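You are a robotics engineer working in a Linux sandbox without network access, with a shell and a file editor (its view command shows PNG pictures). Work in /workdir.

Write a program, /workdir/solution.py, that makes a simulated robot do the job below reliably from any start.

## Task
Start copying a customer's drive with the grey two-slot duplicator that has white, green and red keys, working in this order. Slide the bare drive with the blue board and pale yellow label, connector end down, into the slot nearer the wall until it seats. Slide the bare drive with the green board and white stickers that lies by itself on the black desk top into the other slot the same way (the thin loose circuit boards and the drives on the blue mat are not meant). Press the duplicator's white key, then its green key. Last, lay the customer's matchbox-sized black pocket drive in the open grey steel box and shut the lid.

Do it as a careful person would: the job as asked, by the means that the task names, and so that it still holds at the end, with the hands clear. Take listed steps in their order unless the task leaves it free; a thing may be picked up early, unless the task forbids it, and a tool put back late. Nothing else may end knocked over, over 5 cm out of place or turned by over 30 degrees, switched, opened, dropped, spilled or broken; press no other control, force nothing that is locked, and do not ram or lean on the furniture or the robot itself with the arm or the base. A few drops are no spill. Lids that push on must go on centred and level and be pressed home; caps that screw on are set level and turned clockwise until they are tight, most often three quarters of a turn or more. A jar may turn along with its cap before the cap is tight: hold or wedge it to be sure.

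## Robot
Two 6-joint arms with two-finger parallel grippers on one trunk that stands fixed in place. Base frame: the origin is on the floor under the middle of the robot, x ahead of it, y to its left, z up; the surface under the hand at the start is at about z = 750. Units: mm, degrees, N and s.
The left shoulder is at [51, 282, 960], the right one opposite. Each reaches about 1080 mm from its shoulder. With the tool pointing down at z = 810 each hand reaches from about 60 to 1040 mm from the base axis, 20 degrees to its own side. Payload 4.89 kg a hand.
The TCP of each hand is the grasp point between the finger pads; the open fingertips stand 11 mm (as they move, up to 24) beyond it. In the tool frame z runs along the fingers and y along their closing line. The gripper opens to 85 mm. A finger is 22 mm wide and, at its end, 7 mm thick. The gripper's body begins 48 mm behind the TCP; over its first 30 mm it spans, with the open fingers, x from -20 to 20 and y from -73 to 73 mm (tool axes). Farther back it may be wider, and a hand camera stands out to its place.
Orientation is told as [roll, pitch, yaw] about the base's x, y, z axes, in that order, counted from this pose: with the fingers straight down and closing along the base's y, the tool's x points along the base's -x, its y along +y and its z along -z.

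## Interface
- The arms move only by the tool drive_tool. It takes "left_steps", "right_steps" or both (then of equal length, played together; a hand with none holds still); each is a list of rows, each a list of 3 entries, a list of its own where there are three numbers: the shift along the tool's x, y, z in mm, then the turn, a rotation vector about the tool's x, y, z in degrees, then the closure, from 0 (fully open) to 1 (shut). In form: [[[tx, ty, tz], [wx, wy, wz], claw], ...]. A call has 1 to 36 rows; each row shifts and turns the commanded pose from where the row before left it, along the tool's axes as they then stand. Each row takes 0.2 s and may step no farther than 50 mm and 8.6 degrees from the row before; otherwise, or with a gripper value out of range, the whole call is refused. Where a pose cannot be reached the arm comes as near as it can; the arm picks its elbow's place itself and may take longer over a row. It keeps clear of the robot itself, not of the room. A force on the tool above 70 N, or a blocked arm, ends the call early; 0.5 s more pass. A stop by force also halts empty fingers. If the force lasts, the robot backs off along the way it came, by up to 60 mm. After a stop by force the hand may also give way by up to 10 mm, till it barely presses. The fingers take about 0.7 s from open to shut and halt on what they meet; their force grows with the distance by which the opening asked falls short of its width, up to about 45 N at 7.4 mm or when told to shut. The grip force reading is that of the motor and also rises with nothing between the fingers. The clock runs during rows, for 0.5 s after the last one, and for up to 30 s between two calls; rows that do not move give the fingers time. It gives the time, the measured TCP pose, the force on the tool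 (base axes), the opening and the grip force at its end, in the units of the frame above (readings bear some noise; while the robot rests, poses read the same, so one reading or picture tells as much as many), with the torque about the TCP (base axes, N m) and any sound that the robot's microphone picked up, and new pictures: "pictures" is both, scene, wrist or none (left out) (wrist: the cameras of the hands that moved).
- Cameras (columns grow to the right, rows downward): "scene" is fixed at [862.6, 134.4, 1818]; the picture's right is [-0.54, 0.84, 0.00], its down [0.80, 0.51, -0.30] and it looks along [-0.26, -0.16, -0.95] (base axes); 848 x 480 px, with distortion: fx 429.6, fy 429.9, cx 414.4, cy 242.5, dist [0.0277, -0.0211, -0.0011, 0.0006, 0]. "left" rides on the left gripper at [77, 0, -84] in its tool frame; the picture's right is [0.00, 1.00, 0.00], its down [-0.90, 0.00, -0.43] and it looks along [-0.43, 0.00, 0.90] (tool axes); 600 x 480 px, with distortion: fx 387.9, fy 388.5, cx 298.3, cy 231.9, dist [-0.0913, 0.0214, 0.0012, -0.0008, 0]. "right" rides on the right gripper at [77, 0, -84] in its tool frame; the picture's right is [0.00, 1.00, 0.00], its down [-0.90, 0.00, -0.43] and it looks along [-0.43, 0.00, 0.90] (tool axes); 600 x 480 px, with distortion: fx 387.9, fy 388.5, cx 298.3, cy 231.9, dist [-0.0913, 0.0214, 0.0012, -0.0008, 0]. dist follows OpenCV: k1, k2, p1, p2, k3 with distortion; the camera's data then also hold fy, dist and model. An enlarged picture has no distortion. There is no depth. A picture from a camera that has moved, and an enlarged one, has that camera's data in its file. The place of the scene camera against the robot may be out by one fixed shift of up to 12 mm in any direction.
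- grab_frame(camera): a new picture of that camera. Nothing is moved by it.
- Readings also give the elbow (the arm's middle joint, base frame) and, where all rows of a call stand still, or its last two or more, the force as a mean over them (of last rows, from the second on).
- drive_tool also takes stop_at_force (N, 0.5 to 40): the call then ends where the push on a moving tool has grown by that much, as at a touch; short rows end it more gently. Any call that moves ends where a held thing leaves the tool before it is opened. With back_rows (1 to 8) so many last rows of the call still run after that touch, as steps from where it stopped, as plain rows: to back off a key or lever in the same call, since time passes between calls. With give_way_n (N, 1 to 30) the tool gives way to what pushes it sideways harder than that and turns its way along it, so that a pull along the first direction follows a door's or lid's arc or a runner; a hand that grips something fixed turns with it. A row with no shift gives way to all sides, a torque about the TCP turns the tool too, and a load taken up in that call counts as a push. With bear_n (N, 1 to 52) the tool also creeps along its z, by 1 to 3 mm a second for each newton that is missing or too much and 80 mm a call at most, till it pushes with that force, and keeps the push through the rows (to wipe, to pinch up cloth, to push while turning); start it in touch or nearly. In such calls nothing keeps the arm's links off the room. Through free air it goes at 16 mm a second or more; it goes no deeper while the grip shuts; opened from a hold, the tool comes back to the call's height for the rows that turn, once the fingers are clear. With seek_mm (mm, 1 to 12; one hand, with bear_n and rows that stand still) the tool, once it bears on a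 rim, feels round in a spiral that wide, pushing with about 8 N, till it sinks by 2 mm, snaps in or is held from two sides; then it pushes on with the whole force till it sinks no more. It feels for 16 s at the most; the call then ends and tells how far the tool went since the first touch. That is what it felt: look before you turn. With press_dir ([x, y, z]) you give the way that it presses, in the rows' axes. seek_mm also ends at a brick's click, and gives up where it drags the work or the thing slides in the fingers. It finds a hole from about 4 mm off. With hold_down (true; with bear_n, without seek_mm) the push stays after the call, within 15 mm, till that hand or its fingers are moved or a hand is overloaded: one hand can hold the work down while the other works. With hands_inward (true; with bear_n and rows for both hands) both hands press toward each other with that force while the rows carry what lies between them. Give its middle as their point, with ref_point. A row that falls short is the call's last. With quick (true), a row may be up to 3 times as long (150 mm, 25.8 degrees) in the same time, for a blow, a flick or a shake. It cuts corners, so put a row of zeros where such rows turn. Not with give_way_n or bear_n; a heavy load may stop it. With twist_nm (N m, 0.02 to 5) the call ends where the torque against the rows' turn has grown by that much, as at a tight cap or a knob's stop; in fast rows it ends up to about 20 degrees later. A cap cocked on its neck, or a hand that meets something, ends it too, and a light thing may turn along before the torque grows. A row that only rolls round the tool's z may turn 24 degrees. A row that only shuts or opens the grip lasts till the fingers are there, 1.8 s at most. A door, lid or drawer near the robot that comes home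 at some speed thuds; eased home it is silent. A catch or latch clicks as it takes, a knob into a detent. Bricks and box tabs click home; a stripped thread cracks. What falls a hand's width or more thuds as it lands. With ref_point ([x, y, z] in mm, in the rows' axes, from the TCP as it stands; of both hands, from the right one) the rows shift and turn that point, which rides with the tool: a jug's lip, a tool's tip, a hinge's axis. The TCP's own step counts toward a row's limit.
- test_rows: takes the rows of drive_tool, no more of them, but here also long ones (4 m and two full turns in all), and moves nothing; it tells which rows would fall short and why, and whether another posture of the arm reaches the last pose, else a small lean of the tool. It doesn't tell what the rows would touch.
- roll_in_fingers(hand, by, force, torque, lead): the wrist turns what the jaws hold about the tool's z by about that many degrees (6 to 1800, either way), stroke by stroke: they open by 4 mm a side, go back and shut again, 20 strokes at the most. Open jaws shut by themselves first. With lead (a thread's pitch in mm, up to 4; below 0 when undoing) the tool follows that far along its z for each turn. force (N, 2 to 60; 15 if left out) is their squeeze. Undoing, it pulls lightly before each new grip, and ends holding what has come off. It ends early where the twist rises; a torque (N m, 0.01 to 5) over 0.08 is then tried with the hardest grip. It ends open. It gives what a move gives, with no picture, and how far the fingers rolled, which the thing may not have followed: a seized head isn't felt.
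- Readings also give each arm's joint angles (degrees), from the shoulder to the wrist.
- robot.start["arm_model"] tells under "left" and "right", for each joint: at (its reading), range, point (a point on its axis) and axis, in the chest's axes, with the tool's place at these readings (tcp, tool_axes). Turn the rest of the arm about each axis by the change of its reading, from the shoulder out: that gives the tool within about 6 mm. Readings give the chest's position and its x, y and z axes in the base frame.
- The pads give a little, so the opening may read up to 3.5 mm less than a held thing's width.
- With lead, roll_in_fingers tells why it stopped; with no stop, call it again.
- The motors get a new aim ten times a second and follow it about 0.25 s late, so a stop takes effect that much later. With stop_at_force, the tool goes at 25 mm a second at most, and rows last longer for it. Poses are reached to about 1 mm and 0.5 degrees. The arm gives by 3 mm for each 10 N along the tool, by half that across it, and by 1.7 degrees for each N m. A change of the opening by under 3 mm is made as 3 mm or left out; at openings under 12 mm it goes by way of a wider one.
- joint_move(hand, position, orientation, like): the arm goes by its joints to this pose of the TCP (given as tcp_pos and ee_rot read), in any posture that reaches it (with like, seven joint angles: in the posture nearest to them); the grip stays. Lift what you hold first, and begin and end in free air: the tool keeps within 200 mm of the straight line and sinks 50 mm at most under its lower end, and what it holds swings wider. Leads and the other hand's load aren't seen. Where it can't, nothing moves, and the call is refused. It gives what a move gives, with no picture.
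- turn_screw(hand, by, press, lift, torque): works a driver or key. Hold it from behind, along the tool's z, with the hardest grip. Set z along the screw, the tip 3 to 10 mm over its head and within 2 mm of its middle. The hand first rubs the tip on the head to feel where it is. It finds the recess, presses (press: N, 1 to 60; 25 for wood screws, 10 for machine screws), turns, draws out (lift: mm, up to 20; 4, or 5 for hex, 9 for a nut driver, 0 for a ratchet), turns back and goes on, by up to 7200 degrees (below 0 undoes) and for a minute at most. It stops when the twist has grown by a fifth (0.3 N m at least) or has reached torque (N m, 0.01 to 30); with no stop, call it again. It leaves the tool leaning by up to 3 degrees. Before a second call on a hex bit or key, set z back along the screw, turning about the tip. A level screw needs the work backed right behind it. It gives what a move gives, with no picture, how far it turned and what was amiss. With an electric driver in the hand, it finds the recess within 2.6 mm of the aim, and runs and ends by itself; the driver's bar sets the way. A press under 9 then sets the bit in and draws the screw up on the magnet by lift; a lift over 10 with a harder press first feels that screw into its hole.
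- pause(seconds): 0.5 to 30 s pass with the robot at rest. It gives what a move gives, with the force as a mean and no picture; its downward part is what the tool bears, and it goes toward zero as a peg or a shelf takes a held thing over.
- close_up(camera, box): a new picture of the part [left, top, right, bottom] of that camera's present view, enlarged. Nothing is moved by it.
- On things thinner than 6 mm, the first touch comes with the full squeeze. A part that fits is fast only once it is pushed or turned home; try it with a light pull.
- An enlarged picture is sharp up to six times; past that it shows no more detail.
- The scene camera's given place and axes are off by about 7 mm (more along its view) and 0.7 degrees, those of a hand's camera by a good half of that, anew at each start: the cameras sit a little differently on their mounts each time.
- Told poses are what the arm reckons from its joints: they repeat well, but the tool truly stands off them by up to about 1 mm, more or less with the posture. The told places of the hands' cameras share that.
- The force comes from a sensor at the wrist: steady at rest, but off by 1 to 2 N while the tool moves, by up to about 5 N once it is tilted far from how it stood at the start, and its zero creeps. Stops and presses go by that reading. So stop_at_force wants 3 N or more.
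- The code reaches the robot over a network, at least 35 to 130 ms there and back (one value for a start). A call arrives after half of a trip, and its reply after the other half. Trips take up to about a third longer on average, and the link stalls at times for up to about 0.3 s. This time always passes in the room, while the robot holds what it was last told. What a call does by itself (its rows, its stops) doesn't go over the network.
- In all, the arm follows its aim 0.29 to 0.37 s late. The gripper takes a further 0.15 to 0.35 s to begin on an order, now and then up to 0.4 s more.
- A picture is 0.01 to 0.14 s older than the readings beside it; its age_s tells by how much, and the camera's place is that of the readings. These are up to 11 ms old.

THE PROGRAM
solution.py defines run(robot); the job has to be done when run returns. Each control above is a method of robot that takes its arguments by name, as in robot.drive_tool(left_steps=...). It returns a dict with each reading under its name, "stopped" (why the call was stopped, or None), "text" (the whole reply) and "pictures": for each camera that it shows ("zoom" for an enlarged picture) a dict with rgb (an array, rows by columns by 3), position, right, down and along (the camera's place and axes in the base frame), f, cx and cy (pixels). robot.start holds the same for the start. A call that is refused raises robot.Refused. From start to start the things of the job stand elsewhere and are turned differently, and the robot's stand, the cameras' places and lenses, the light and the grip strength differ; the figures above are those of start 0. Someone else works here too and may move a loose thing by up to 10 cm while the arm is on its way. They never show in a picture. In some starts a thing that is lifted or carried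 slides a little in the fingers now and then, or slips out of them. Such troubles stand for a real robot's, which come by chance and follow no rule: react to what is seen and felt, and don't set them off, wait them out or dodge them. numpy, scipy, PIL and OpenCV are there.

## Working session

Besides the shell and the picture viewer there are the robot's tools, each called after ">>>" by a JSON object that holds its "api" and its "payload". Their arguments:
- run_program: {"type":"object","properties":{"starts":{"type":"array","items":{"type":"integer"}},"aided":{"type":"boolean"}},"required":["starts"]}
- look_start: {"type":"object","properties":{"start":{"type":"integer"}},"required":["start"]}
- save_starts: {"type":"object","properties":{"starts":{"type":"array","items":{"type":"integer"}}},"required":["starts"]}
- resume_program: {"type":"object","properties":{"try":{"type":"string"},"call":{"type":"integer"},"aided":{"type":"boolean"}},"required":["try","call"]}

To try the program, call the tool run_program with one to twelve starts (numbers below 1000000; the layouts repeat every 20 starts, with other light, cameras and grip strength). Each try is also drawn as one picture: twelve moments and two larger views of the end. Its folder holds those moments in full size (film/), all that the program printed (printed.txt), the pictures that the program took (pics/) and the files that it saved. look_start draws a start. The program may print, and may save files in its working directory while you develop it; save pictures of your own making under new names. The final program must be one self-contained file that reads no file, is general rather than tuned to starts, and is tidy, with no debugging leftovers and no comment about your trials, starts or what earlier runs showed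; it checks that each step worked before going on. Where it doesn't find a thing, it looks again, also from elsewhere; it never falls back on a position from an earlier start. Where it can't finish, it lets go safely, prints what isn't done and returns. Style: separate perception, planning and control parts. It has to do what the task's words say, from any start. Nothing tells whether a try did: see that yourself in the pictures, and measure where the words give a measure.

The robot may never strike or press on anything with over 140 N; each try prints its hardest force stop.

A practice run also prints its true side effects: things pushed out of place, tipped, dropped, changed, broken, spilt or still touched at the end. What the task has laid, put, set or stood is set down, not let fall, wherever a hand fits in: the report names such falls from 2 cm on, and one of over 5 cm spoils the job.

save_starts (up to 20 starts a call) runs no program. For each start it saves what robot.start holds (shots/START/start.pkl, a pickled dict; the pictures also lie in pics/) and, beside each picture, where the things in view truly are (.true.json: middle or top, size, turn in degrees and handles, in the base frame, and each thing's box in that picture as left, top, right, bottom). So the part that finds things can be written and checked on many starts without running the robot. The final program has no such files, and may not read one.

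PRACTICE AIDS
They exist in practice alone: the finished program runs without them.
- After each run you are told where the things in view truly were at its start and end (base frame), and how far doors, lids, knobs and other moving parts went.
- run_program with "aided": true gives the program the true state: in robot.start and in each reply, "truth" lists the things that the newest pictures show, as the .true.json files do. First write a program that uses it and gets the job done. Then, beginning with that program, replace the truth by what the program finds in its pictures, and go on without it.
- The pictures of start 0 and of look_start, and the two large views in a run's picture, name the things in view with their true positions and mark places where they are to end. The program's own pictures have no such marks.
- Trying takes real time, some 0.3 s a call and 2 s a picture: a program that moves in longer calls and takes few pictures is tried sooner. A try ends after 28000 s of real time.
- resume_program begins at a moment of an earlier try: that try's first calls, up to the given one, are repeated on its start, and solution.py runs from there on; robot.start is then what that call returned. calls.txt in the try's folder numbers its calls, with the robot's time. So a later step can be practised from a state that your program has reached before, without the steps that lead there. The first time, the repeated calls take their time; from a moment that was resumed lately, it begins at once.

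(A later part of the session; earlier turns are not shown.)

>>> {"api": "run_program", "payload": {"starts": [121,124,102,105,106,108,110,112], "aided": true}}

```text
start 121: the program ran to its end; ended at 396 s after 298 calls; force stops 0; side effects: none; picture: runs/018_start121/film.png
truly, at the start (base frame, mm): old customer drive middle [850.0, 50.0, 755.0], turned 90.0 degrees; duplicator's source bay top [1048.0, 50.0, 772.0], turned -90.0 degrees; new blank drive middle [690.0, 90.0, 755.0], turned 90.0 degrees; duplicator's target bay top [1014.0, 50.0, 772.0], turned -90.0 degrees; duplicator power key middle [985.0, 94.0, 809.0], slid to -0.0 (shut 0.0, open 2.0); duplicator clone key middle [985.0, 50.0, 809.0], slid to -0.0 (shut 0.0, open 2.0); small pocket drive middle [854.0, -140.0, 755.0], turned -90.0 degrees; steel drive box top [386.0, -103.0, 753.0], turned -50.0 degrees; steel box lid middle [453.0, -45.0, 854.0], turned to 110.0 degrees (shut 0.0, open 110.0); box lock screw middle [466.0, -40.0, 898.0], turned to -0.0 degrees (shut 0.0, open 90.0); marker pen middle [525.0, 90.0, 759.0], turned -84.0 degrees; black adapter plug middle [545.0, 244.0, 754.0], turned -160.0 degrees; black rubber bumper middle [620.0, 180.0, 753.0], turned -60.0 degrees; black rubber bumper middle [632.0, 158.0, 753.0], turned 10.0 degrees; free grey cable end middle [677.0, 245.0, 753.0], turned 172.0 degrees; second grey cable end middle [712.0, 245.0, 753.0], turned -170.0 degrees
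truly, at the end (base frame, mm): old customer drive middle [1047.0, 50.0, 822.0], turned -90.0 degrees; duplicator's source bay top [1048.0, 50.0, 772.0], turned -90.0 degrees; new blank drive middle [1013.0, 49.0, 822.0], turned -90.0 degrees; duplicator's target bay top [1014.0, 50.0, 772.0], turned -90.0 degrees; duplicator power key middle [985.0, 94.0, 809.0], slid to -0.0 (shut 0.0, open 2.0); duplicator clone key middle [985.0, 50.0, 809.0], slid to -0.0 (shut 0.0, open 2.0); small pocket drive middle [385.0, -103.0, 757.0], turned -50.0 degrees; steel drive box top [386.0, -103.0, 753.0], turned -50.0 degrees; steel box lid middle [453.0, -45.0, 854.0], turned to 110.0 degrees (shut 0.0, open 110.0); box lock screw middle [466.0, -40.0, 898.0], turned to -0.0 degrees (shut 0.0, open 90.0); steel drive box middle [381.0, -107.0, 767.0], turned -50.0 degrees; folded blue wiping cloth middle [590.0, -135.0, 753.0], its own corners [[503.0, -71.0, 751.0], [503.0, -78.0, 753.0], [507.0, -76.0, 754.0], [511.0, -73.0, 756.0]], 27% lying open; marker pen middle [525.0, 90.0, 759.0], turned -84.0 degrees; mouse menu button middle [625.0, 422.0, 787.0], slid to -0.0 (shut 0.0, open 1.0); mouse main button middle [624.0, 446.0, 787.0], slid to -0.0 (shut 0.0, open 1.0); keyboard right arrow key middle [564.0, 528.0, 771.0], slid to -0.0 (shut 0.0, open 3.0)
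truly, parts that move: duplicator power key slides from 0 (shut) to 2 (open) mm: -0 at the start, -0 to 1.7 on the way, -0 at the end; duplicator clone key slides from 0 (shut) to 2 (open) mm: -0 at the start, -0 to 1.5 on the way, -0 at the end; steel box lid turns from 0 (shut) to 110 (open) degrees: 110 at the start, 110 to 110 on the way, 110 at the end; box lock screw turns from 0 (shut) to 90 (open) degrees: -0 at the start, -0 to -0 on the way, -0 at the end; kitchen scale tare button slides from 0 (shut) to 2 (open) mm: -0 at the start, -0 to -0 on the way, -0 at the end; mouse main button slides from 0 (shut) to 1 (open) mm: -0 at the start, -0 to -0 on the way, -0 at the end; mouse menu button slides from 0 (shut) to 1 (open) mm: -0 at the start, -0 to -0 on the way, -0 at the end; keyboard right arrow key slides from 0 (shut) to 3 (open) mm: -0 at the start, -0 to -0 on the way, -0 at the end
Setback while trying to seat the green drive in the near slot: the green drive is no longer where it was
Setback while trying to shut the lid: the right hand has no way to its goal
Setback while trying to shut the lid: the right hand has no way to its goal
Setback while trying to shut the lid: the right hand has no way to its goal
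Setback while trying to shut the lid: the right hand has no way to its goal
not done shut the lid

start 124: the program ran to its end; ended at 387 s after 234 calls; force stops 0; side effects: none; picture: runs/018_start124/film.png
truly, at the start (base frame, mm): old customer drive middle [850.0, 50.0, 755.0], turned 90.0 degrees; duplicator's source bay top [1048.0, 50.0, 772.0], turned -90.0 degrees; new blank drive middle [690.0, 90.0, 755.0], turned 90.0 degrees; duplicator's target bay top [1014.0, 50.0, 772.0], turned -90.0 degrees; duplicator power key middle [985.0, 94.0, 809.0], slid to -0.0 (shut 0.0, open 2.0); duplicator clone key middle [985.0, 50.0, 809.0], slid to -0.0 (shut 0.0, open 2.0); small pocket drive middle [854.0, -140.0, 755.0], turned -90.0 degrees; steel drive box top [365.0, -128.0, 753.0], turned -113.0 degrees; steel box lid middle [447.0, -162.0, 854.0], turned to 110.0 degrees (shut 0.0, open 110.0); box lock screw middle [457.0, -171.0, 898.0], turned to -0.0 degrees (shut 0.0, open 90.0); marker pen middle [525.0, 90.0, 759.0], turned -84.0 degrees; black adapter plug middle [545.0, 244.0, 754.0], turned -160.0 degrees; black rubber bumper middle [620.0, 180.0, 753.0], turned -60.0 degrees; black rubber bumper middle [632.0, 158.0, 753.0], turned 10.0 degrees; free grey cable end middle [677.0, 245.0, 753.0], turned 172.0 degrees; kitchen scale tare button middle [533.0, -399.0, 769.0], slid to -0.0 (shut 0.0, open 2.0)
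truly, at the end (base frame, mm): old customer drive middle [1048.0, 49.0, 822.0], turned -90.0 degrees; new blank drive middle [932.0, 109.0, 785.0], turned -91.0 degrees; duplicator's target bay top [1014.0, 50.0, 772.0], turned -90.0 degrees; duplicator power key middle [985.0, 94.0, 809.0], slid to -0.0 (shut 0.0, open 2.0); duplicator clone key middle [985.0, 50.0, 809.0], slid to -0.0 (shut 0.0, open 2.0); small pocket drive middle [854.0, -140.0, 755.0], turned -90.0 degrees; steel drive box top [365.0, -128.0, 753.0], turned -113.0 degrees; steel box lid middle [447.0, -162.0, 854.0], turned to 110.0 degrees (shut 0.0, open 110.0); marker pen middle [525.0, 90.0, 759.0], turned -84.0 degrees; box lock screw middle [457.0, -171.0, 898.0], turned to -0.0 degrees (shut 0.0, open 90.0); steel drive box middle [359.0, -125.0, 767.0], turned -113.0 degrees; black adapter plug middle [545.0, 244.0, 754.0], turned -160.0 degrees; black rubber bumper middle [620.0, 180.0, 753.0], turned -60.0 degrees; black rubber bumper middle [632.0, 158.0, 753.0], turned 10.0 degrees; kitchen scale tare button middle [533.0, -399.0, 769.0], slid to -0.0 (shut 0.0, open 2.0); folded blue wiping cloth middle [590.0, -135.0, 753.0], its own corners [[503.0, -71.0, 751.0], [503.0, -78.0, 753.0], [507.0, -76.0, 754.0], [511.0, -73.0, 756.0]], 27% lying open
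truly, parts that move: duplicator power key slides from 0 (shut) to 2 (open) mm: -0 at the start, -0 to -0 on the way, -0 at the end; duplicator clone key slides from 0 (shut) to 2 (open) mm: -0 at the start, -0 to -0 on the way, -0 at the end; steel box lid turns from 0 (shut) to 110 (open) degrees: 110 at the start, 110 to 110 on the way, 110 at the end; box lock screw turns from 0 (shut) to 90 (open) degrees: -0 at the start, -0 to -0 on the way, -0 at the end; kitchen scale tare button slides from 0 (shut) to 2 (open) mm: -0 at the start, -0 to -0 on the way, -0 at the end; mouse main button slides from 0 (shut) to 1 (open) mm: -0 at the start, -0 to -0 on the way, -0 at the end; mouse menu button slides from 0 (shut) to 1 (open) mm: -0 at the start, -0 to -0 on the way, -0 at the end; keyboard right arrow key slides from 0 (shut) to 3 (open) mm: -0 at the start, -0 to -0 on the way, -0 at the end
Setback while trying to seat the blue drive in the far slot: the blue drive is no longer where it was
Setback while trying to seat the green drive in the near slot: the load slipped in the fingers
Setback while trying to seat the green drive in the near slot: the green drive was not found
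Setback while trying to seat the green drive in the near slot: the green drive was not found
Setback while trying to seat the green drive in the near slot: the green drive was not found
not done seat the green drive in the near slot

start 102: the program ran to its end; ended at 374 s after 246 calls; force stops 0; side effects: none; picture: runs/018_start102/film.png
truly, at the start (base frame, mm): old customer drive middle [850.0, 50.0, 755.0], turned 90.0 degrees; duplicator's source bay top [1048.0, 50.0, 772.0], turned -90.0 degrees; new blank drive middle [690.0, 90.0, 755.0], turned 90.0 degrees; duplicator's target bay top [1014.0, 50.0, 772.0], turned -90.0 degrees; duplicator power key middle [985.0, 94.0, 809.0], slid to -0.0 (shut 0.0, open 2.0); duplicator clone key middle [985.0, 50.0, 809.0], slid to -0.0 (shut 0.0, open 2.0); small pocket drive middle [854.0, -140.0, 755.0], turned -90.0 degrees; steel drive box top [387.0, -123.0, 753.0], turned -19.0 degrees; steel box lid middle [416.0, -40.0, 854.0], turned to 110.0 degrees (shut 0.0, open 110.0); box lock screw middle [425.0, -29.0, 898.0], turned to -0.0 degrees (shut 0.0, open 90.0); folded blue wiping cloth middle [590.0, -135.0, 753.0], its own corners [[503.0, -71.0, 751.0], [503.0, -78.0, 753.0], [507.0, -76.0, 754.0], [511.0, -73.0, 756.0]], 27% lying open; steel drive box middle [385.0, -130.0, 767.0], turned -19.0 degrees; marker pen middle [525.0, 90.0, 759.0], turned -84.0 degrees; black adapter plug middle [545.0, 244.0, 754.0], turned -160.0 degrees; black rubber bumper middle [620.0, 180.0, 753.0], turned -60.0 degrees; black rubber bumper middle [632.0, 158.0, 753.0], turned 10.0 degrees
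truly, at the end (base frame, mm): old customer drive middle [1048.0, 49.0, 822.0], turned -90.0 degrees; duplicator's source bay top [1048.0, 50.0, 772.0], turned -90.0 degrees; new blank drive middle [1014.0, 49.0, 822.0], turned -90.0 degrees; duplicator's target bay top [1014.0, 50.0, 772.0], turned -90.0 degrees; duplicator power key middle [985.0, 94.0, 809.0], slid to -0.0 (shut 0.0, open 2.0); duplicator clone key middle [985.0, 50.0, 809.0], slid to -0.0 (shut 0.0, open 2.0); small pocket drive middle [380.0, -146.0, 757.0], turned 161.0 degrees; steel drive box top [387.0, -123.0, 753.0], turned -19.0 degrees; steel box lid middle [416.0, -40.0, 854.0], turned to 110.0 degrees (shut 0.0, open 110.0); box lock screw middle [425.0, -29.0, 898.0], turned to -0.0 degrees (shut 0.0, open 90.0); steel drive box middle [385.0, -130.0, 767.0], turned -19.0 degrees; folded blue wiping cloth middle [590.0, -135.0, 753.0], its own corners [[503.0, -71.0, 751.0], [503.0, -78.0, 753.0], [507.0, -76.0, 754.0], [511.0, -73.0, 756.0]], 27% lying open; kitchen scale tare button middle [533.0, -399.0, 769.0], slid to -0.0 (shut 0.0, open 2.0); kitchen scale middle [625.0, -355.0, 759.0], turned -97.0 degrees; mouse menu button middle [625.0, 422.0, 787.0], slid to -0.0 (shut 0.0, open 1.0); mouse main button middle [624.0, 446.0, 787.0], slid to -0.0 (shut 0.0, open 1.0)
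truly, parts that move: duplicator power key slides from 0 (shut) to 2 (open) mm: -0 at the start, -0 to 1.8 on the way, -0 at the end; duplicator clone key slides from 0 (shut) to 2 (open) mm: -0 at the start, -0 to 1.7 on the way, -0 at the end; steel box lid turns from 0 (shut) to 110 (open) degrees: 110 at the start, 110 to 110 on the way, 110 at the end; box lock screw turns from 0 (shut) to 90 (open) degrees: -0 at the start, -0 to -0 on the way, -0 at the end; kitchen scale tare button slides from 0 (shut) to 2 (open) mm: -0 at the start, -0 to -0 on the way, -0 at the end; mouse main button slides from 0 (shut) to 1 (open) mm: -0 at the start, -0 to -0 on the way, -0 at the end; mouse menu button slides from 0 (shut) to 1 (open) mm: -0 at the start, -0 to -0 on the way, -0 at the end; keyboard right arrow key slides from 0 (shut) to 3 (open) mm: -0 at the start, -0 to -0 on the way, -0 at the end
Setback while trying to shut the lid: the lid cannot be made out
Setback while trying to shut the lid: the lid cannot be made out
Setback while trying to shut the lid: the lid cannot be made out
Setback while trying to shut the lid: the lid cannot be made out
not done shut the lid

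start 105: the program ran to its end; ended at 459 s after 294 calls; force stops 0; side effects: none; picture: runs/018_start105/film.png
truly, at the start (base frame, mm): old customer drive middle [850.0, 50.0, 755.0], turned 90.0 degrees; duplicator's source bay top [1048.0, 50.0, 772.0], turned -90.0 degrees; new blank drive middle [690.0, 90.0, 755.0], turned 90.0 degrees; duplicator's target bay top [1014.0, 50.0, 772.0], turned -90.0 degrees; duplicator power key middle [985.0, 94.0, 809.0], slid to -0.0 (shut 0.0, open 2.0); duplicator clone key middle [985.0, 50.0, 809.0], slid to -0.0 (shut 0.0, open 2.0); small pocket drive middle [854.0, -140.0, 755.0], turned -90.0 degrees; steel drive box top [427.0, -138.0, 753.0], turned -79.0 degrees; steel box lid middle [513.0, -120.0, 854.0], turned to 110.0 degrees (shut 0.0, open 110.0); box lock screw middle [527.0, -122.0, 898.0], turned to -0.0 degrees (shut 0.0, open 90.0); free grey cable end middle [677.0, 245.0, 753.0], turned 172.0 degrees; mouse menu button middle [625.0, 422.0, 787.0], slid to -0.0 (shut 0.0, open 1.0); black adapter plug middle [545.0, 244.0, 754.0], turned -160.0 degrees; black rubber bumper middle [620.0, 180.0, 753.0], turned -60.0 degrees; second grey cable end middle [712.0, 245.0, 753.0], turned -170.0 degrees; black rubber bumper middle [632.0, 158.0, 753.0], turned 10.0 degrees
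truly, at the end (base frame, mm): old customer drive middle [1048.0, 50.0, 822.0], turned -90.0 degrees; duplicator's source bay top [1048.0, 50.0, 772.0], turned -90.0 degrees; new blank drive middle [1013.0, 50.0, 822.0], turned -90.0 degrees; duplicator's target bay top [1014.0, 50.0, 772.0], turned -90.0 degrees; duplicator power key middle [985.0, 94.0, 809.0], slid to -0.0 (shut 0.0, open 2.0); duplicator clone key middle [985.0, 50.0, 809.0], slid to -0.0 (shut 0.0, open 2.0); small pocket drive middle [427.0, -139.0, 757.0], turned -79.0 degrees; steel drive box top [428.0, -138.0, 753.0], turned -78.0 degrees; steel box lid middle [418.0, -140.0, 786.0], turned to -0.0 degrees (shut 0.0, open 110.0); kitchen scale tare button middle [533.0, -399.0, 769.0], slid to -0.0 (shut 0.0, open 2.0); mouse menu button middle [625.0, 422.0, 787.0], slid to -0.0 (shut 0.0, open 1.0); black wireless mouse middle [599.0, 432.0, 772.0], turned -86.0 degrees; kitchen scale middle [625.0, -355.0, 759.0], turned -97.0 degrees; black adapter plug middle [545.0, 244.0, 754.0], turned -160.0 degrees; box lock screw middle [374.0, -153.0, 783.0], turned to 0.0 degrees (shut 0.0, open 90.0)
truly, parts that move: duplicator power key slides from 0 (shut) to 2 (open) mm: -0 at the start, -0 to 1.8 on the way, -0 at the end; duplicator clone key slides from 0 (shut) to 2 (open) mm: -0 at the start, -0 to 1.8 on the way, -0 at the end; steel box lid turns from 0 (shut) to 110 (open) degrees: 110 at the start, -0 to 110 on the way, -0 at the end; box lock screw turns from 0 (shut) to 90 (open) degrees: -0 at the start, -0 to -0 on the way, 0 at the end; mouse menu button slides from 0 (shut) to 1 (open) mm: -0 at the start, -0 to -0 on the way, -0 at the end; mouse wheel turns from 0 (shut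) to 360 (open) degrees: 0 at the start, 0 to 0 on the way, 0 at the end; kitchen scale tare button slides from 0 (shut) to 2 (open) mm: -0 at the start, -0 to -0 on the way, -0 at the end; mouse main button slides from 0 (shut) to 1 (open) mm: -0 at the start, -0 to -0 on the way, -0 at the end
Setback while trying to seat the green drive in the near slot: the load slipped in the fingers

start 106: the program ran to its end; ended at 367 s after 282 calls; force stops 0; side effects: none; picture: runs/018_start106/film.png
truly, at the start (base frame, mm): old customer drive middle [850.0, 50.0, 755.0], turned 90.0 degrees; duplicator's source bay top [1048.0, 50.0, 772.0], turned -90.0 degrees; new blank drive middle [690.0, 90.0, 755.0], turned 90.0 degrees; duplicator's target bay top [1014.0, 50.0, 772.0], turned -90.0 degrees; duplicator power key middle [985.0, 94.0, 809.0], slid to -0.0 (shut 0.0, open 2.0); duplicator clone key middle [985.0, 50.0, 809.0], slid to -0.0 (shut 0.0, open 2.0); small pocket drive middle [854.0, -140.0, 755.0], turned -90.0 degrees; steel drive box top [396.0, -124.0, 753.0], turned -36.0 degrees; steel box lid middle [449.0, -53.0, 854.0], turned to 110.0 degrees (shut 0.0, open 110.0); black adapter plug middle [545.0, 244.0, 754.0], turned -160.0 degrees; kitchen scale middle [625.0, -355.0, 759.0], turned -97.0 degrees; kitchen scale tare button middle [533.0, -399.0, 769.0], slid to -0.0 (shut 0.0, open 2.0); black rubber bumper middle [620.0, 180.0, 753.0], turned -60.0 degrees; marker pen middle [525.0, 90.0, 759.0], turned -84.0 degrees; mouse menu button middle [625.0, 422.0, 787.0], slid to -0.0 (shut 0.0, open 1.0); black rubber bumper middle [632.0, 158.0, 753.0], turned 10.0 degrees
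truly, at the end (base frame, mm): old customer drive middle [1049.0, 49.0, 822.0], turned -90.0 degrees; new blank drive middle [1016.0, 50.0, 822.0], turned -90.0 degrees; duplicator's target bay top [1014.0, 50.0, 772.0], turned -90.0 degrees; duplicator power key middle [985.0, 94.0, 809.0], slid to -0.0 (shut 0.0, open 2.0); duplicator clone key middle [985.0, 50.0, 809.0], slid to -0.0 (shut 0.0, open 2.0); small pocket drive middle [394.0, -127.0, 757.0], turned -37.0 degrees; steel drive box top [396.0, -124.0, 753.0], turned -36.0 degrees; steel box lid middle [449.0, -53.0, 854.0], turned to 110.0 degrees (shut 0.0, open 110.0); box lock screw middle [460.0, -46.0, 898.0], turned to -0.0 degrees (shut 0.0, open 90.0); steel drive box middle [392.0, -130.0, 767.0], turned -36.0 degrees; folded blue wiping cloth middle [590.0, -135.0, 753.0], its own corners [[503.0, -71.0, 751.0], [503.0, -78.0, 753.0], [507.0, -76.0, 754.0], [511.0, -73.0, 756.0]], 27% lying open; marker pen middle [525.0, 90.0, 759.0], turned -84.0 degrees; mouse menu button middle [625.0, 422.0, 787.0], slid to -0.0 (shut 0.0, open 1.0); mouse main button middle [624.0, 446.0, 787.0], slid to -0.0 (shut 0.0, open 1.0); keyboard right arrow key middle [564.0, 529.0, 771.0], slid to -0.0 (shut 0.0, open 3.0); black wireless mouse middle [599.0, 432.0, 772.0], turned -86.0 degrees
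truly, parts that move: duplicator power key slides from 0 (shut) to 2 (open) mm: -0 at the start, -0 to 1.7 on the way, -0 at the end; duplicator clone key slides from 0 (shut) to 2 (open) mm: -0 at the start, -0 to 1.7 on the way, -0 at the end; steel box lid turns from 0 (shut) to 110 (open) degrees: 110 at the start, 110 to 110 on the way, 110 at the end; kitchen scale tare button slides from 0 (shut) to 2 (open) mm: -0 at the start, -0 to -0 on the way, -0 at the end; mouse menu button slides from 0 (shut) to 1 (open) mm: -0 at the start, -0 to -0 on the way, -0 at the end; mouse main button slides from 0 (shut) to 1 (open) mm: -0 at the start, -0 to -0 on the way, -0 at the end; keyboard right arrow key slides from 0 (shut) to 3 (open) mm: -0 at the start, -0 to -0 on the way, -0 at the end; mouse wheel turns from 0 (shut) to 360 (open) degrees: 0 at the start, 0 to 0 on the way, 0 at the end
Setback while trying to shut the lid: the right hand has no way to its goal
Setback while trying to shut the lid: the right hand has no way to its goal
Setback while trying to shut the lid: the right hand has no way to its goal
Setback while trying to shut the lid: the right hand has no way to its goal
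not done shut the lid

start 108: the program ran to its end; ended at 398 s after 237 calls; force stops 0; side effects: none; picture: runs/018_start108/film.png
truly, at the start (base frame, mm): old customer drive middle [850.0, 100.0, 755.0], turned 90.0 degrees; duplicator's source bay top [1048.0, 100.0, 772.0], turned -90.0 degrees; new blank drive middle [690.0, 140.0, 755.0], turned 90.0 degrees; duplicator's target bay top [1014.0, 100.0, 772.0], turned -90.0 degrees; duplicator power key middle [985.0, 144.0, 809.0], slid to -0.0 (shut 0.0, open 2.0); duplicator clone key middle [985.0, 100.0, 809.0], slid to -0.0 (shut 0.0, open 2.0); small pocket drive middle [854.0, -90.0, 755.0], turned -90.0 degrees; steel drive box top [365.0, -55.0, 753.0], turned -73.0 degrees; steel box lid middle [449.0, -30.0, 854.0], turned to 110.0 degrees (shut 0.0, open 110.0); marker pen middle [525.0, 140.0, 759.0], turned -84.0 degrees; black adapter plug middle [545.0, 294.0, 754.0], turned -160.0 degrees; black rubber bumper middle [620.0, 230.0, 753.0], turned -60.0 degrees; black rubber bumper middle [632.0, 208.0, 753.0], turned 10.0 degrees; free grey cable end middle [677.0, 295.0, 753.0], turned 172.0 degrees; kitchen scale middle [625.0, -305.0, 759.0], turned -97.0 degrees; kitchen scale tare button middle [533.0, -349.0, 769.0], slid to -0.0 (shut 0.0, open 2.0)
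truly, at the end (base frame, mm): old customer drive middle [1047.0, 100.0, 822.0], turned -90.0 degrees; new blank drive middle [1013.0, 100.0, 822.0], turned -90.0 degrees; duplicator power key middle [985.0, 144.0, 809.0], slid to -0.0 (shut 0.0, open 2.0); duplicator clone key middle [985.0, 100.0, 809.0], slid to -0.0 (shut 0.0, open 2.0); steel drive box top [365.0, -55.0, 753.0], turned -73.0 degrees; steel box lid middle [355.0, -58.0, 786.0], turned to -0.0 degrees (shut 0.0, open 110.0); kitchen scale tare button middle [533.0, -349.0, 769.0], slid to -0.0 (shut 0.0, open 2.0); mouse menu button middle [625.0, 472.0, 787.0], slid to -0.0 (shut 0.0, open 1.0); mouse main button middle [624.0, 496.0, 787.0], slid to -0.0 (shut 0.0, open 1.0); black wireless mouse middle [599.0, 482.0, 772.0], turned -86.0 degrees; black adapter plug middle [545.0, 294.0, 754.0], turned -160.0 degrees; keyboard right arrow key middle [564.0, 578.0, 771.0], slid to -0.0 (shut 0.0, open 3.0); keyboard page down key middle [583.0, 578.0, 772.0], slid to -0.0 (shut 0.0, open 3.0); keyboard down arrow key middle [564.0, 597.0, 771.0], slid to -0.0 (shut 0.0, open 3.0); keyboard page up key middle [602.0, 578.0, 774.0], slid to -0.0 (shut 0.0, open 3.0); keyboard up arrow key middle [583.0, 597.0, 772.0], slid to -0.0 (shut 0.0, open 3.0)
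truly, parts that move: duplicator power key slides from 0 (shut) to 2 (open) mm: -0 at the start, -0 to 1.7 on the way, -0 at the end; duplicator clone key slides from 0 (shut) to 2 (open) mm: -0 at the start, -0 to 1.8 on the way, -0 at the end; steel box lid turns from 0 (shut) to 110 (open) degrees: 110 at the start, -0 to 110 on the way, -0 at the end; kitchen scale tare button slides from 0 (shut) to 2 (open) mm: -0 at the start, -0 to -0 on the way, -0 at the end; mouse menu button slides from 0 (shut) to 1 (open) mm: -0 at the start, -0 to -0 on the way, -0 at the end; mouse main button slides from 0 (shut) to 1 (open) mm: -0 at the start, -0 to -0 on the way, -0 at the end; mouse wheel turns from 0 (shut) to 360 (open) degrees: 0 at the start, 0 to 0 on the way, 0 at the end; keyboard right arrow key slides from 0 (shut) to 3 (open) mm: -0 at the start, -0 to -0 on the way, -0 at the end

start 110: the program ran to its end; ended at 378 s after 243 calls; force stops 0; side effects: none; picture: runs/018_start110/film.png
truly, at the start (base frame, mm): old customer drive middle [850.0, 100.0, 755.0], turned 90.0 degrees; duplicator's source bay top [1048.0, 100.0, 772.0], turned -90.0 degrees; new blank drive middle [690.0, 140.0, 755.0], turned 90.0 degrees; duplicator's target bay top [1014.0, 100.0, 772.0], turned -90.0 degrees; duplicator power key middle [985.0, 144.0, 809.0], slid to -0.0 (shut 0.0, open 2.0); duplicator clone key middle [985.0, 100.0, 809.0], slid to -0.0 (shut 0.0, open 2.0); small pocket drive middle [854.0, -90.0, 755.0], turned -90.0 degrees; steel drive box top [379.0, -79.0, 753.0], turned -129.0 degrees; steel box lid middle [448.0, -135.0, 854.0], turned to 110.0 degrees (shut 0.0, open 110.0); kitchen scale middle [625.0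, -305.0, 759.0], turned -97.0 degrees; kitchen scale tare button middle [533.0, -349.0, 769.0], slid to -0.0 (shut 0.0, open 2.0); black adapter plug middle [545.0, 294.0, 754.0], turned -160.0 degrees; white screw pot middle [750.0, -185.0, 770.0], turned -90.0 degrees; rubber stamp middle [810.0, -365.0, 788.0], turned -85.0 degrees; marker pen middle [525.0, 140.0, 759.0], turned -84.0 degrees; black rubber bumper middle [620.0, 230.0, 753.0], turned -60.0 degrees
truly, at the end (base frame, mm): old customer drive middle [1047.0, 100.0, 822.0], turned -90.0 degrees; duplicator's source bay top [1048.0, 100.0, 772.0], turned -90.0 degrees; new blank drive middle [1013.0, 100.0, 822.0], turned -90.0 degrees; duplicator's target bay top [1014.0, 100.0, 772.0], turned -90.0 degrees; duplicator power key middle [985.0, 144.0, 809.0], slid to -0.0 (shut 0.0, open 2.0); duplicator clone key middle [985.0, 100.0, 809.0], slid to -0.0 (shut 0.0, open 2.0); small pocket drive middle [917.0, -120.0, 755.0], turned -94.0 degrees; steel drive box top [379.0, -79.0, 753.0], turned -129.0 degrees; steel box lid middle [448.0, -135.0, 854.0], turned to 110.0 degrees (shut 0.0, open 110.0); white screw pot middle [750.0, -185.0, 770.0], turned -90.0 degrees; spare screw middle [760.0, -178.0, 755.0], turned -89.0 degrees; spare screw middle [750.0, -178.0, 755.0], turned -84.0 degrees; spare screw middle [760.0, -192.0, 755.0], turned -81.0 degrees; spare screw middle [740.0, -178.0, 755.0], turned -100.0 degrees; spare screw middle [750.0, -192.0, 755.0], turned -97.0 degrees; spare screw middle [740.0, -192.0, 755.0], turned -92.0 degrees
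truly, parts that move: duplicator power key slides from 0 (shut) to 2 (open) mm: -0 at the start, -0 to 1.8 on the way, -0 at the end; duplicator clone key slides from 0 (shut) to 2 (open) mm: -0 at the start, -0 to 1.7 on the way, -0 at the end; steel box lid turns from 0 (shut) to 110 (open) degrees: 110 at the start, 110 to 110 on the way, 110 at the end; kitchen scale tare button slides from 0 (shut) to 2 (open) mm: -0 at the start, -0 to -0 on the way, -0 at the end; mouse menu button slides from 0 (shut) to 1 (open) mm: -0 at the start, -0 to -0 on the way, -0 at the end; mouse main button slides from 0 (shut) to 1 (open) mm: -0 at the start, -0 to -0 on the way, -0 at the end; mouse wheel turns from 0 (shut) to 360 (open) degrees: 0 at the start, 0 to 0 on the way, 0 at the end; keyboard right arrow key slides from 0 (shut) to 3 (open) mm: -0 at the start, -0 to -0 on the way, -0 at the end
Setback while trying to lay the pocket drive in the box: the pocket drive is no longer where it was
Setback while trying to lay the pocket drive in the box: the right arm was stopped: stopped in row 2 (right hand): the arm was blocked (forearm on something outside); the commanded pose is now the measured one
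Setback while trying to lay the pocket drive in the box: the right arm was stopped: stopped in row 3 (right hand): the arm was blocked (forearm on something outside); the commanded pose is now the measured one
Setback while trying to lay the pocket drive in the box: the right arm was stopped: stopped in row 1 (right hand): the arm was blocked (forearm on something outside); the commanded pose is now the measured one
not done lay the pocket drive in the box

start 112: the program ran to its end; ended at 591 s after 383 calls; force stops 0; side effects: none; picture: runs/018_start112/film.png
truly, at the start (base frame, mm): old customer drive middle [850.0, 50.0, 755.0], turned 90.0 degrees; duplicator's source bay top [1048.0, 50.0, 772.0], turned -90.0 degrees; new blank drive middle [690.0, 90.0, 755.0], turned 90.0 degrees; duplicator's target bay top [1014.0, 50.0, 772.0], turned -90.0 degrees; duplicator power key middle [985.0, 94.0, 809.0], slid to -0.0 (shut 0.0, open 2.0); duplicator clone key middle [985.0, 50.0, 809.0], slid to -0.0 (shut 0.0, open 2.0); small pocket drive middle [854.0, -140.0, 755.0], turned -90.0 degrees; steel drive box top [379.0, -39.0, 753.0], turned -37.0 degrees; steel box lid middle [432.0, 31.0, 854.0], turned to 110.0 degrees (shut 0.0, open 110.0); box lock screw middle [443.0, 39.0, 898.0], turned to -0.0 degrees (shut 0.0, open 90.0); black adapter plug middle [545.0, 244.0, 754.0], turned -160.0 degrees; monitor power button middle [807.0, 411.0, 971.0], slid to -0.0 (shut 0.0, open 1.0); black rubber bumper middle [620.0, 180.0, 753.0], turned -60.0 degrees; marker pen middle [525.0, 90.0, 759.0], turned -84.0 degrees; black rubber bumper middle [632.0, 158.0, 753.0], turned 10.0 degrees; mouse menu button middle [625.0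, 422.0, 787.0], slid to -0.0 (shut 0.0, open 1.0)
truly, at the end (base frame, mm): old customer drive middle [1050.0, 50.0, 822.0], turned -90.0 degrees; duplicator's source bay top [1048.0, 50.0, 772.0], turned -90.0 degrees; new blank drive middle [1013.0, 50.0, 822.0], turned -90.0 degrees; duplicator's target bay top [1014.0, 50.0, 772.0], turned -90.0 degrees; duplicator power key middle [985.0, 94.0, 809.0], slid to -0.0 (shut 0.0, open 2.0); duplicator clone key middle [985.0, 50.0, 809.0], slid to -0.0 (shut 0.0, open 2.0); small pocket drive middle [378.0, -39.0, 757.0], turned -36.0 degrees; steel drive box top [379.0, -39.0, 753.0], turned -37.0 degrees; steel box lid middle [432.0, 31.0, 854.0], turned to 110.0 degrees (shut 0.0, open 110.0); box lock screw middle [443.0, 39.0, 898.0], turned to -0.0 degrees (shut 0.0, open 90.0); steel drive box middle [375.0, -45.0, 767.0], turned -37.0 degrees; marker pen middle [525.0, 90.0, 759.0], turned -84.0 degrees; folded blue wiping cloth middle [590.0, -135.0, 753.0], its own corners [[503.0, -71.0, 751.0], [503.0, -78.0, 753.0], [507.0, -76.0, 754.0], [511.0, -73.0, 756.0]], 27% lying open; mouse menu button middle [625.0, 422.0, 787.0], slid to -0.0 (shut 0.0, open 1.0); mouse main button middle [624.0, 446.0, 787.0], slid to -0.0 (shut 0.0, open 1.0); keyboard right arrow key middle [564.0, 529.0, 771.0], slid to -0.0 (shut 0.0, open 3.0)
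truly, parts that move: duplicator power key slides from 0 (shut) to 2 (open) mm: -0 at the start, -0 to 1.7 on the way, -0 at the end; duplicator clone key slides from 0 (shut) to 2 (open) mm: -0 at the start, -0 to 1.6 on the way, -0 at the end; steel box lid turns from 0 (shut) to 110 (open) degrees: 110 at the start, 110 to 110 on the way, 110 at the end; box lock screw turns from 0 (shut) to 90 (open) degrees: -0 at the start, -0 to -0 on the way, -0 at the end; monitor power button slides from 0 (shut) to 1 (open) mm: -0 at the start, -0 to -0 on the way, -0 at the end; mouse menu button slides from 0 (shut) to 1 (open) mm: -0 at the start, -0 to -0 on the way, -0 at the end; kitchen scale tare button slides from 0 (shut) to 2 (open) mm: -0 at the start, -0 to -0 on the way, -0 at the end; mouse main button slides from 0 (shut) to 1 (open) mm: -0 at the start, -0 to -0 on the way, -0 at the end
Setback while trying to seat the green drive in the near slot: the load slipped in the fingers
Setback while trying to lay the pocket drive in the box: the steel box is no longer where it was
Setback while trying to lay the pocket drive in the box: the steel box is no longer where it was
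Setback while trying to lay the pocket drive in the box: the load slipped in the fingers
Setback while trying to lay the pocket drive in the box: the steel box is no longer where it was
not done lay the pocket drive in the box
```

```bash
cd /workdir && for s in 124 105 112; do echo == $s; grep -B4 "load slipped" runs/018_start$s/log.txt | grep -v PRINT| cut -c1-150; done; echo == 110; grep -B3 -A1 "forearm" runs/018_start110/log.txt | head -8 | cut -c1-200; echo == 112; grep "box NO" runs/018_start112/log.txt | cut -c1-150;  echo == 102; grep "steel box" runs/018_start102/log.txt | head -5| cut -c1-150; for s in 121 106; do grep "test" runs/018_start$s/log.txt | tail -8 | sed 's/row [0-9, ]*(/(/' | cut -c1-100; done
```

```text
== 124
    p28 green drive OK like 0.78 sup 0.91 shown 0.94 moved [-1.4  0.7  2.9  0.3 -6.1  0.2] mid [932.8  48.1 928.2] down [ -0.2  -0.  -57.3] true ([931
    p28 duplicator OK like 0.76 sup 0.67 shown 0.76 moved [-0.1  0.4  0.7 -0.   0.   0.1] err [ 0.5 -0.3  0.2 -0.   0.   0.1]
#129 t223 l move<slide_in<load_drive n4 [978.5  49.4 902.5] [  1.  -55.1  -0.4] F [-1.2 -1.7  2.7] gap 51.9 j6 10.3 STOP stopped in row 4 (left hand):
#130 t224 l move<slide_in<load_drive n4 [978.6  49.3 902.4] [  1.  -55.1  -0.4] F [-0.8 -1.9  2.8] gap 0.0 j6 10.3 
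== 105
#111 test row 1, 2, 3, 4, 7, 8, 9, 10, 11, 12, 13, 14, 15 (row 1: joint 6 at its end (1 is a
#113 t194 l move<set_out<swing_drive n1 [680.1  89.9 796.9] [   0.1   34.9 -179.7] F [-0.3 -0.5 -1. ] gap 69.6 j6 -162.1 
#114 t199 l move<swing_drive<slide_in n36 [784.1  59.3 819.2] [  0.9  12.8 -68.1] F [ 0.  -0.1 -1. ] gap 0.0 j6 -47.5 STOP stopped in row 23 (left han
#115 t200 l move<swing_drive<slide_in n4 [784.2  59.2 819.3] [  0.9  12.8 -68.1] F [-0.1 -1.  -0.1] gap 0.0 j6 -47.6 
== 112
#97 test row 7, 8 (row 7: joint 6 at its end (1 is at the shoulder); short by 1.0 mm and 22
#99 t158 l move<set_out<swing_drive n1 [679.9  90.2 798.3] [   0.    34.9 -179.9] F [-0.7  0.2 -2.1] gap 69.4 j6 -162.3 
#100 t160 l move<swing_drive<slide_in n36 [705.1  78.8 803.6] [   0.4   29.8 -152.4] F [-0.5  0.4 -1.2] gap 29.4 j6 -131.8 STOP stopped in row 6 (left
#101 t161 l move<swing_drive<slide_in n4 [705.   78.9 803.8] [   0.4   29.8 -152.4] F [-0.6  0.5 -0.8] gap 0.0 j6 -131.8 
--
#337 t530 r move<close_in<stow_pocket_drive n1 [374.5 -44.5 997.4] [ 0.1  0.  53.6] F [ 0.7 -0.1  0.1] gap 29.4 j6 -19.5 
    p70 steel box OK like 0.62 sup 0.85 shown 0.86 moved [ 0.8 -0.3 -0.3 -0.  -0.  -0.3] err [ 0.6  0.4 -0.3 -0.  -0.   0.2]
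#339 t532 r move<close_in<stow_pocket_drive n4 [375.  -43.9 907.1] [ 0.1  0.  53.1] F [0.9 0.1 1.1] gap 0.0 j6 -19.0 STOP stopped in row 4 (right hand
#340 t534 r move<close_in<stow_pocket_drive n4 [375.  -43.9 907.2] [ 0.1  0.  53.1] F [ 0.9 -0.1  1. ] gap 0.0 j6 -19.0 
== 110
    p47 pocket drive OK like 0.67 sup 0.70 shown 1.00 moved [-0.3 -0.1  0.1  0.  -0.   1. ] err [-0.3 -1.8  0.1  0.  -0.   0.6]
#210 t332 r open_to<take<stow_pocket_drive n3 [749.1 -92.  999.1] [ 0.  -3.5  0.2] F [-0.2  0.2  0.2] gap 46.4 j6 15.4 
#212 t334 r move<set_out<take n5 [ 911.1 -122.7  920.7] [ 0.3 -0.2 -3.4] F [-0.6  0.  -0.1] gap 46.0 j6 14.1 
#213 t336 r move<close_in<take n1 [ 912.6 -117.8  895.6] [ 0.2 -0.6 -3.3] F [-0.1  0.4  0. ] gap 46.4 j6 14.2  the right forearm leant on something, up to 41 N hardest press of base, trunk or arm so f
    p48 pocket drive OK like 0.73 sup 0.87 shown 1.00 moved [ 0.6 -0.6 -0.1  0.  -0.  -0.1] err [ 0.2 -2.4 -0.1  0.  -0.   0.5]
#215 t338 r move<close_in<take n3 [ 915.2 -117.1  894.1] [ 0.2 -1.3 -3.1] F [-0.2  0.4 -0.6] gap 46.4 j6 14.1 STOP stopped in row 2 (right hand): the arm was blocked (forearm on somethi the right fore
PRINT Setback while trying to lay the pocket drive in the box: the right arm was stopped: stopped in row 2 (right hand): the arm was blocked (forearm on something outside); the commanded pose is now t
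#216 test  row 1 (row 1: joint 3 at its end (1 is at the shoulder); short by 68.0 mm and 0.0
== 112
    p58 steel box NO like 0.30 sup 0.82 shown 0.58 moved [ 0.1  0.3  0.8  0.  -0.2  0. ] err [ 0.8  0.5  1.2  0.  -0.2  0.2]
    p65 steel box NO like 0.30 sup 0.75 shown 0.58 moved [ 0.5 -0.   0.6  0.  -0.  -0.1] err [ 1.3  0.5  0.7  0.  -0.   0.1]
    p77 steel box NO like 0.27 sup 0.77 shown 0.58 moved [ 0.1  0.2  0.6  0.  -0.  -0. ] err [ 1.2  0.7  0.7  0.  -0.   0.1]
== 102
    p3 steel box OK like 0.58 sup 0.61 shown 1.00 moved [-1.2  0.4 -4.7  0.1  0.2  0.7] err [-12.9   4.8  -4.7   0.1   0.2   0.2]
    p3 steel box OK like 0.56 sup 0.67 shown 0.95 moved [ 2.8 -1.5 -9.  -0.2  0.3  0.7] err [ -14.4    5.9   -9.     0.4    0.2 -179.8]
    p40 steel box OK like 0.45 sup 0.51 shown 1.00 moved [ 0.7  7.1 -0.8  0.1 -0.  -0.1] err [ -15.1   -1.2   -0.8   -0.    -0.1 -180. ]
    p45 steel box OK like 0.46 sup 0.53 shown 0.87 moved [-3.3 -0.5  0.2  0.   0.  -0.1] err [-11.8  -0.7  -0.6  -0.    0.  179.9]
    p46 steel box OK like 0.36 sup 0.67 shown 0.67 moved [-0.7  0.1  0.3 -0.   0.  -0. ] err [-11.1  -0.7  -0.3  -0.   -0.  179.9]
#291 test  (row 10: the arm would meet the robot's body; short by
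#292 test  (row 2: joint 6 at its end (1 is at the sh
#293 test  (row 2: joint 6 at its
#294 test  (row 13: the arm would meet the robot's body; short by
#295 test  (row 12: the arm would meet the robot's body; short by 18.0 mm
#296 test  (row 2: joint 6 at its end (1 is at the shoulder);
#297 test  (row 2: joint 6 at its
#298 test  (row 15: the arm would meet the robot's body; short by 18.0 mm
#275 test  (row 10: the arm would meet the robot's body; short by
#276 test  (row 5: joint 6
#277 test  (row 13: the arm would meet the robot's body; short by
#278 test  (row 3: joint 6 at it
#279 test  (row 12: the arm would meet the robot's body; short by 14.0 mm
#280 test  (row 5: joint 6
#281 test  (row 15: the arm would meet the robot's body; short by 14.0 mm
#282 test  (row 3: joint 6 at it
```

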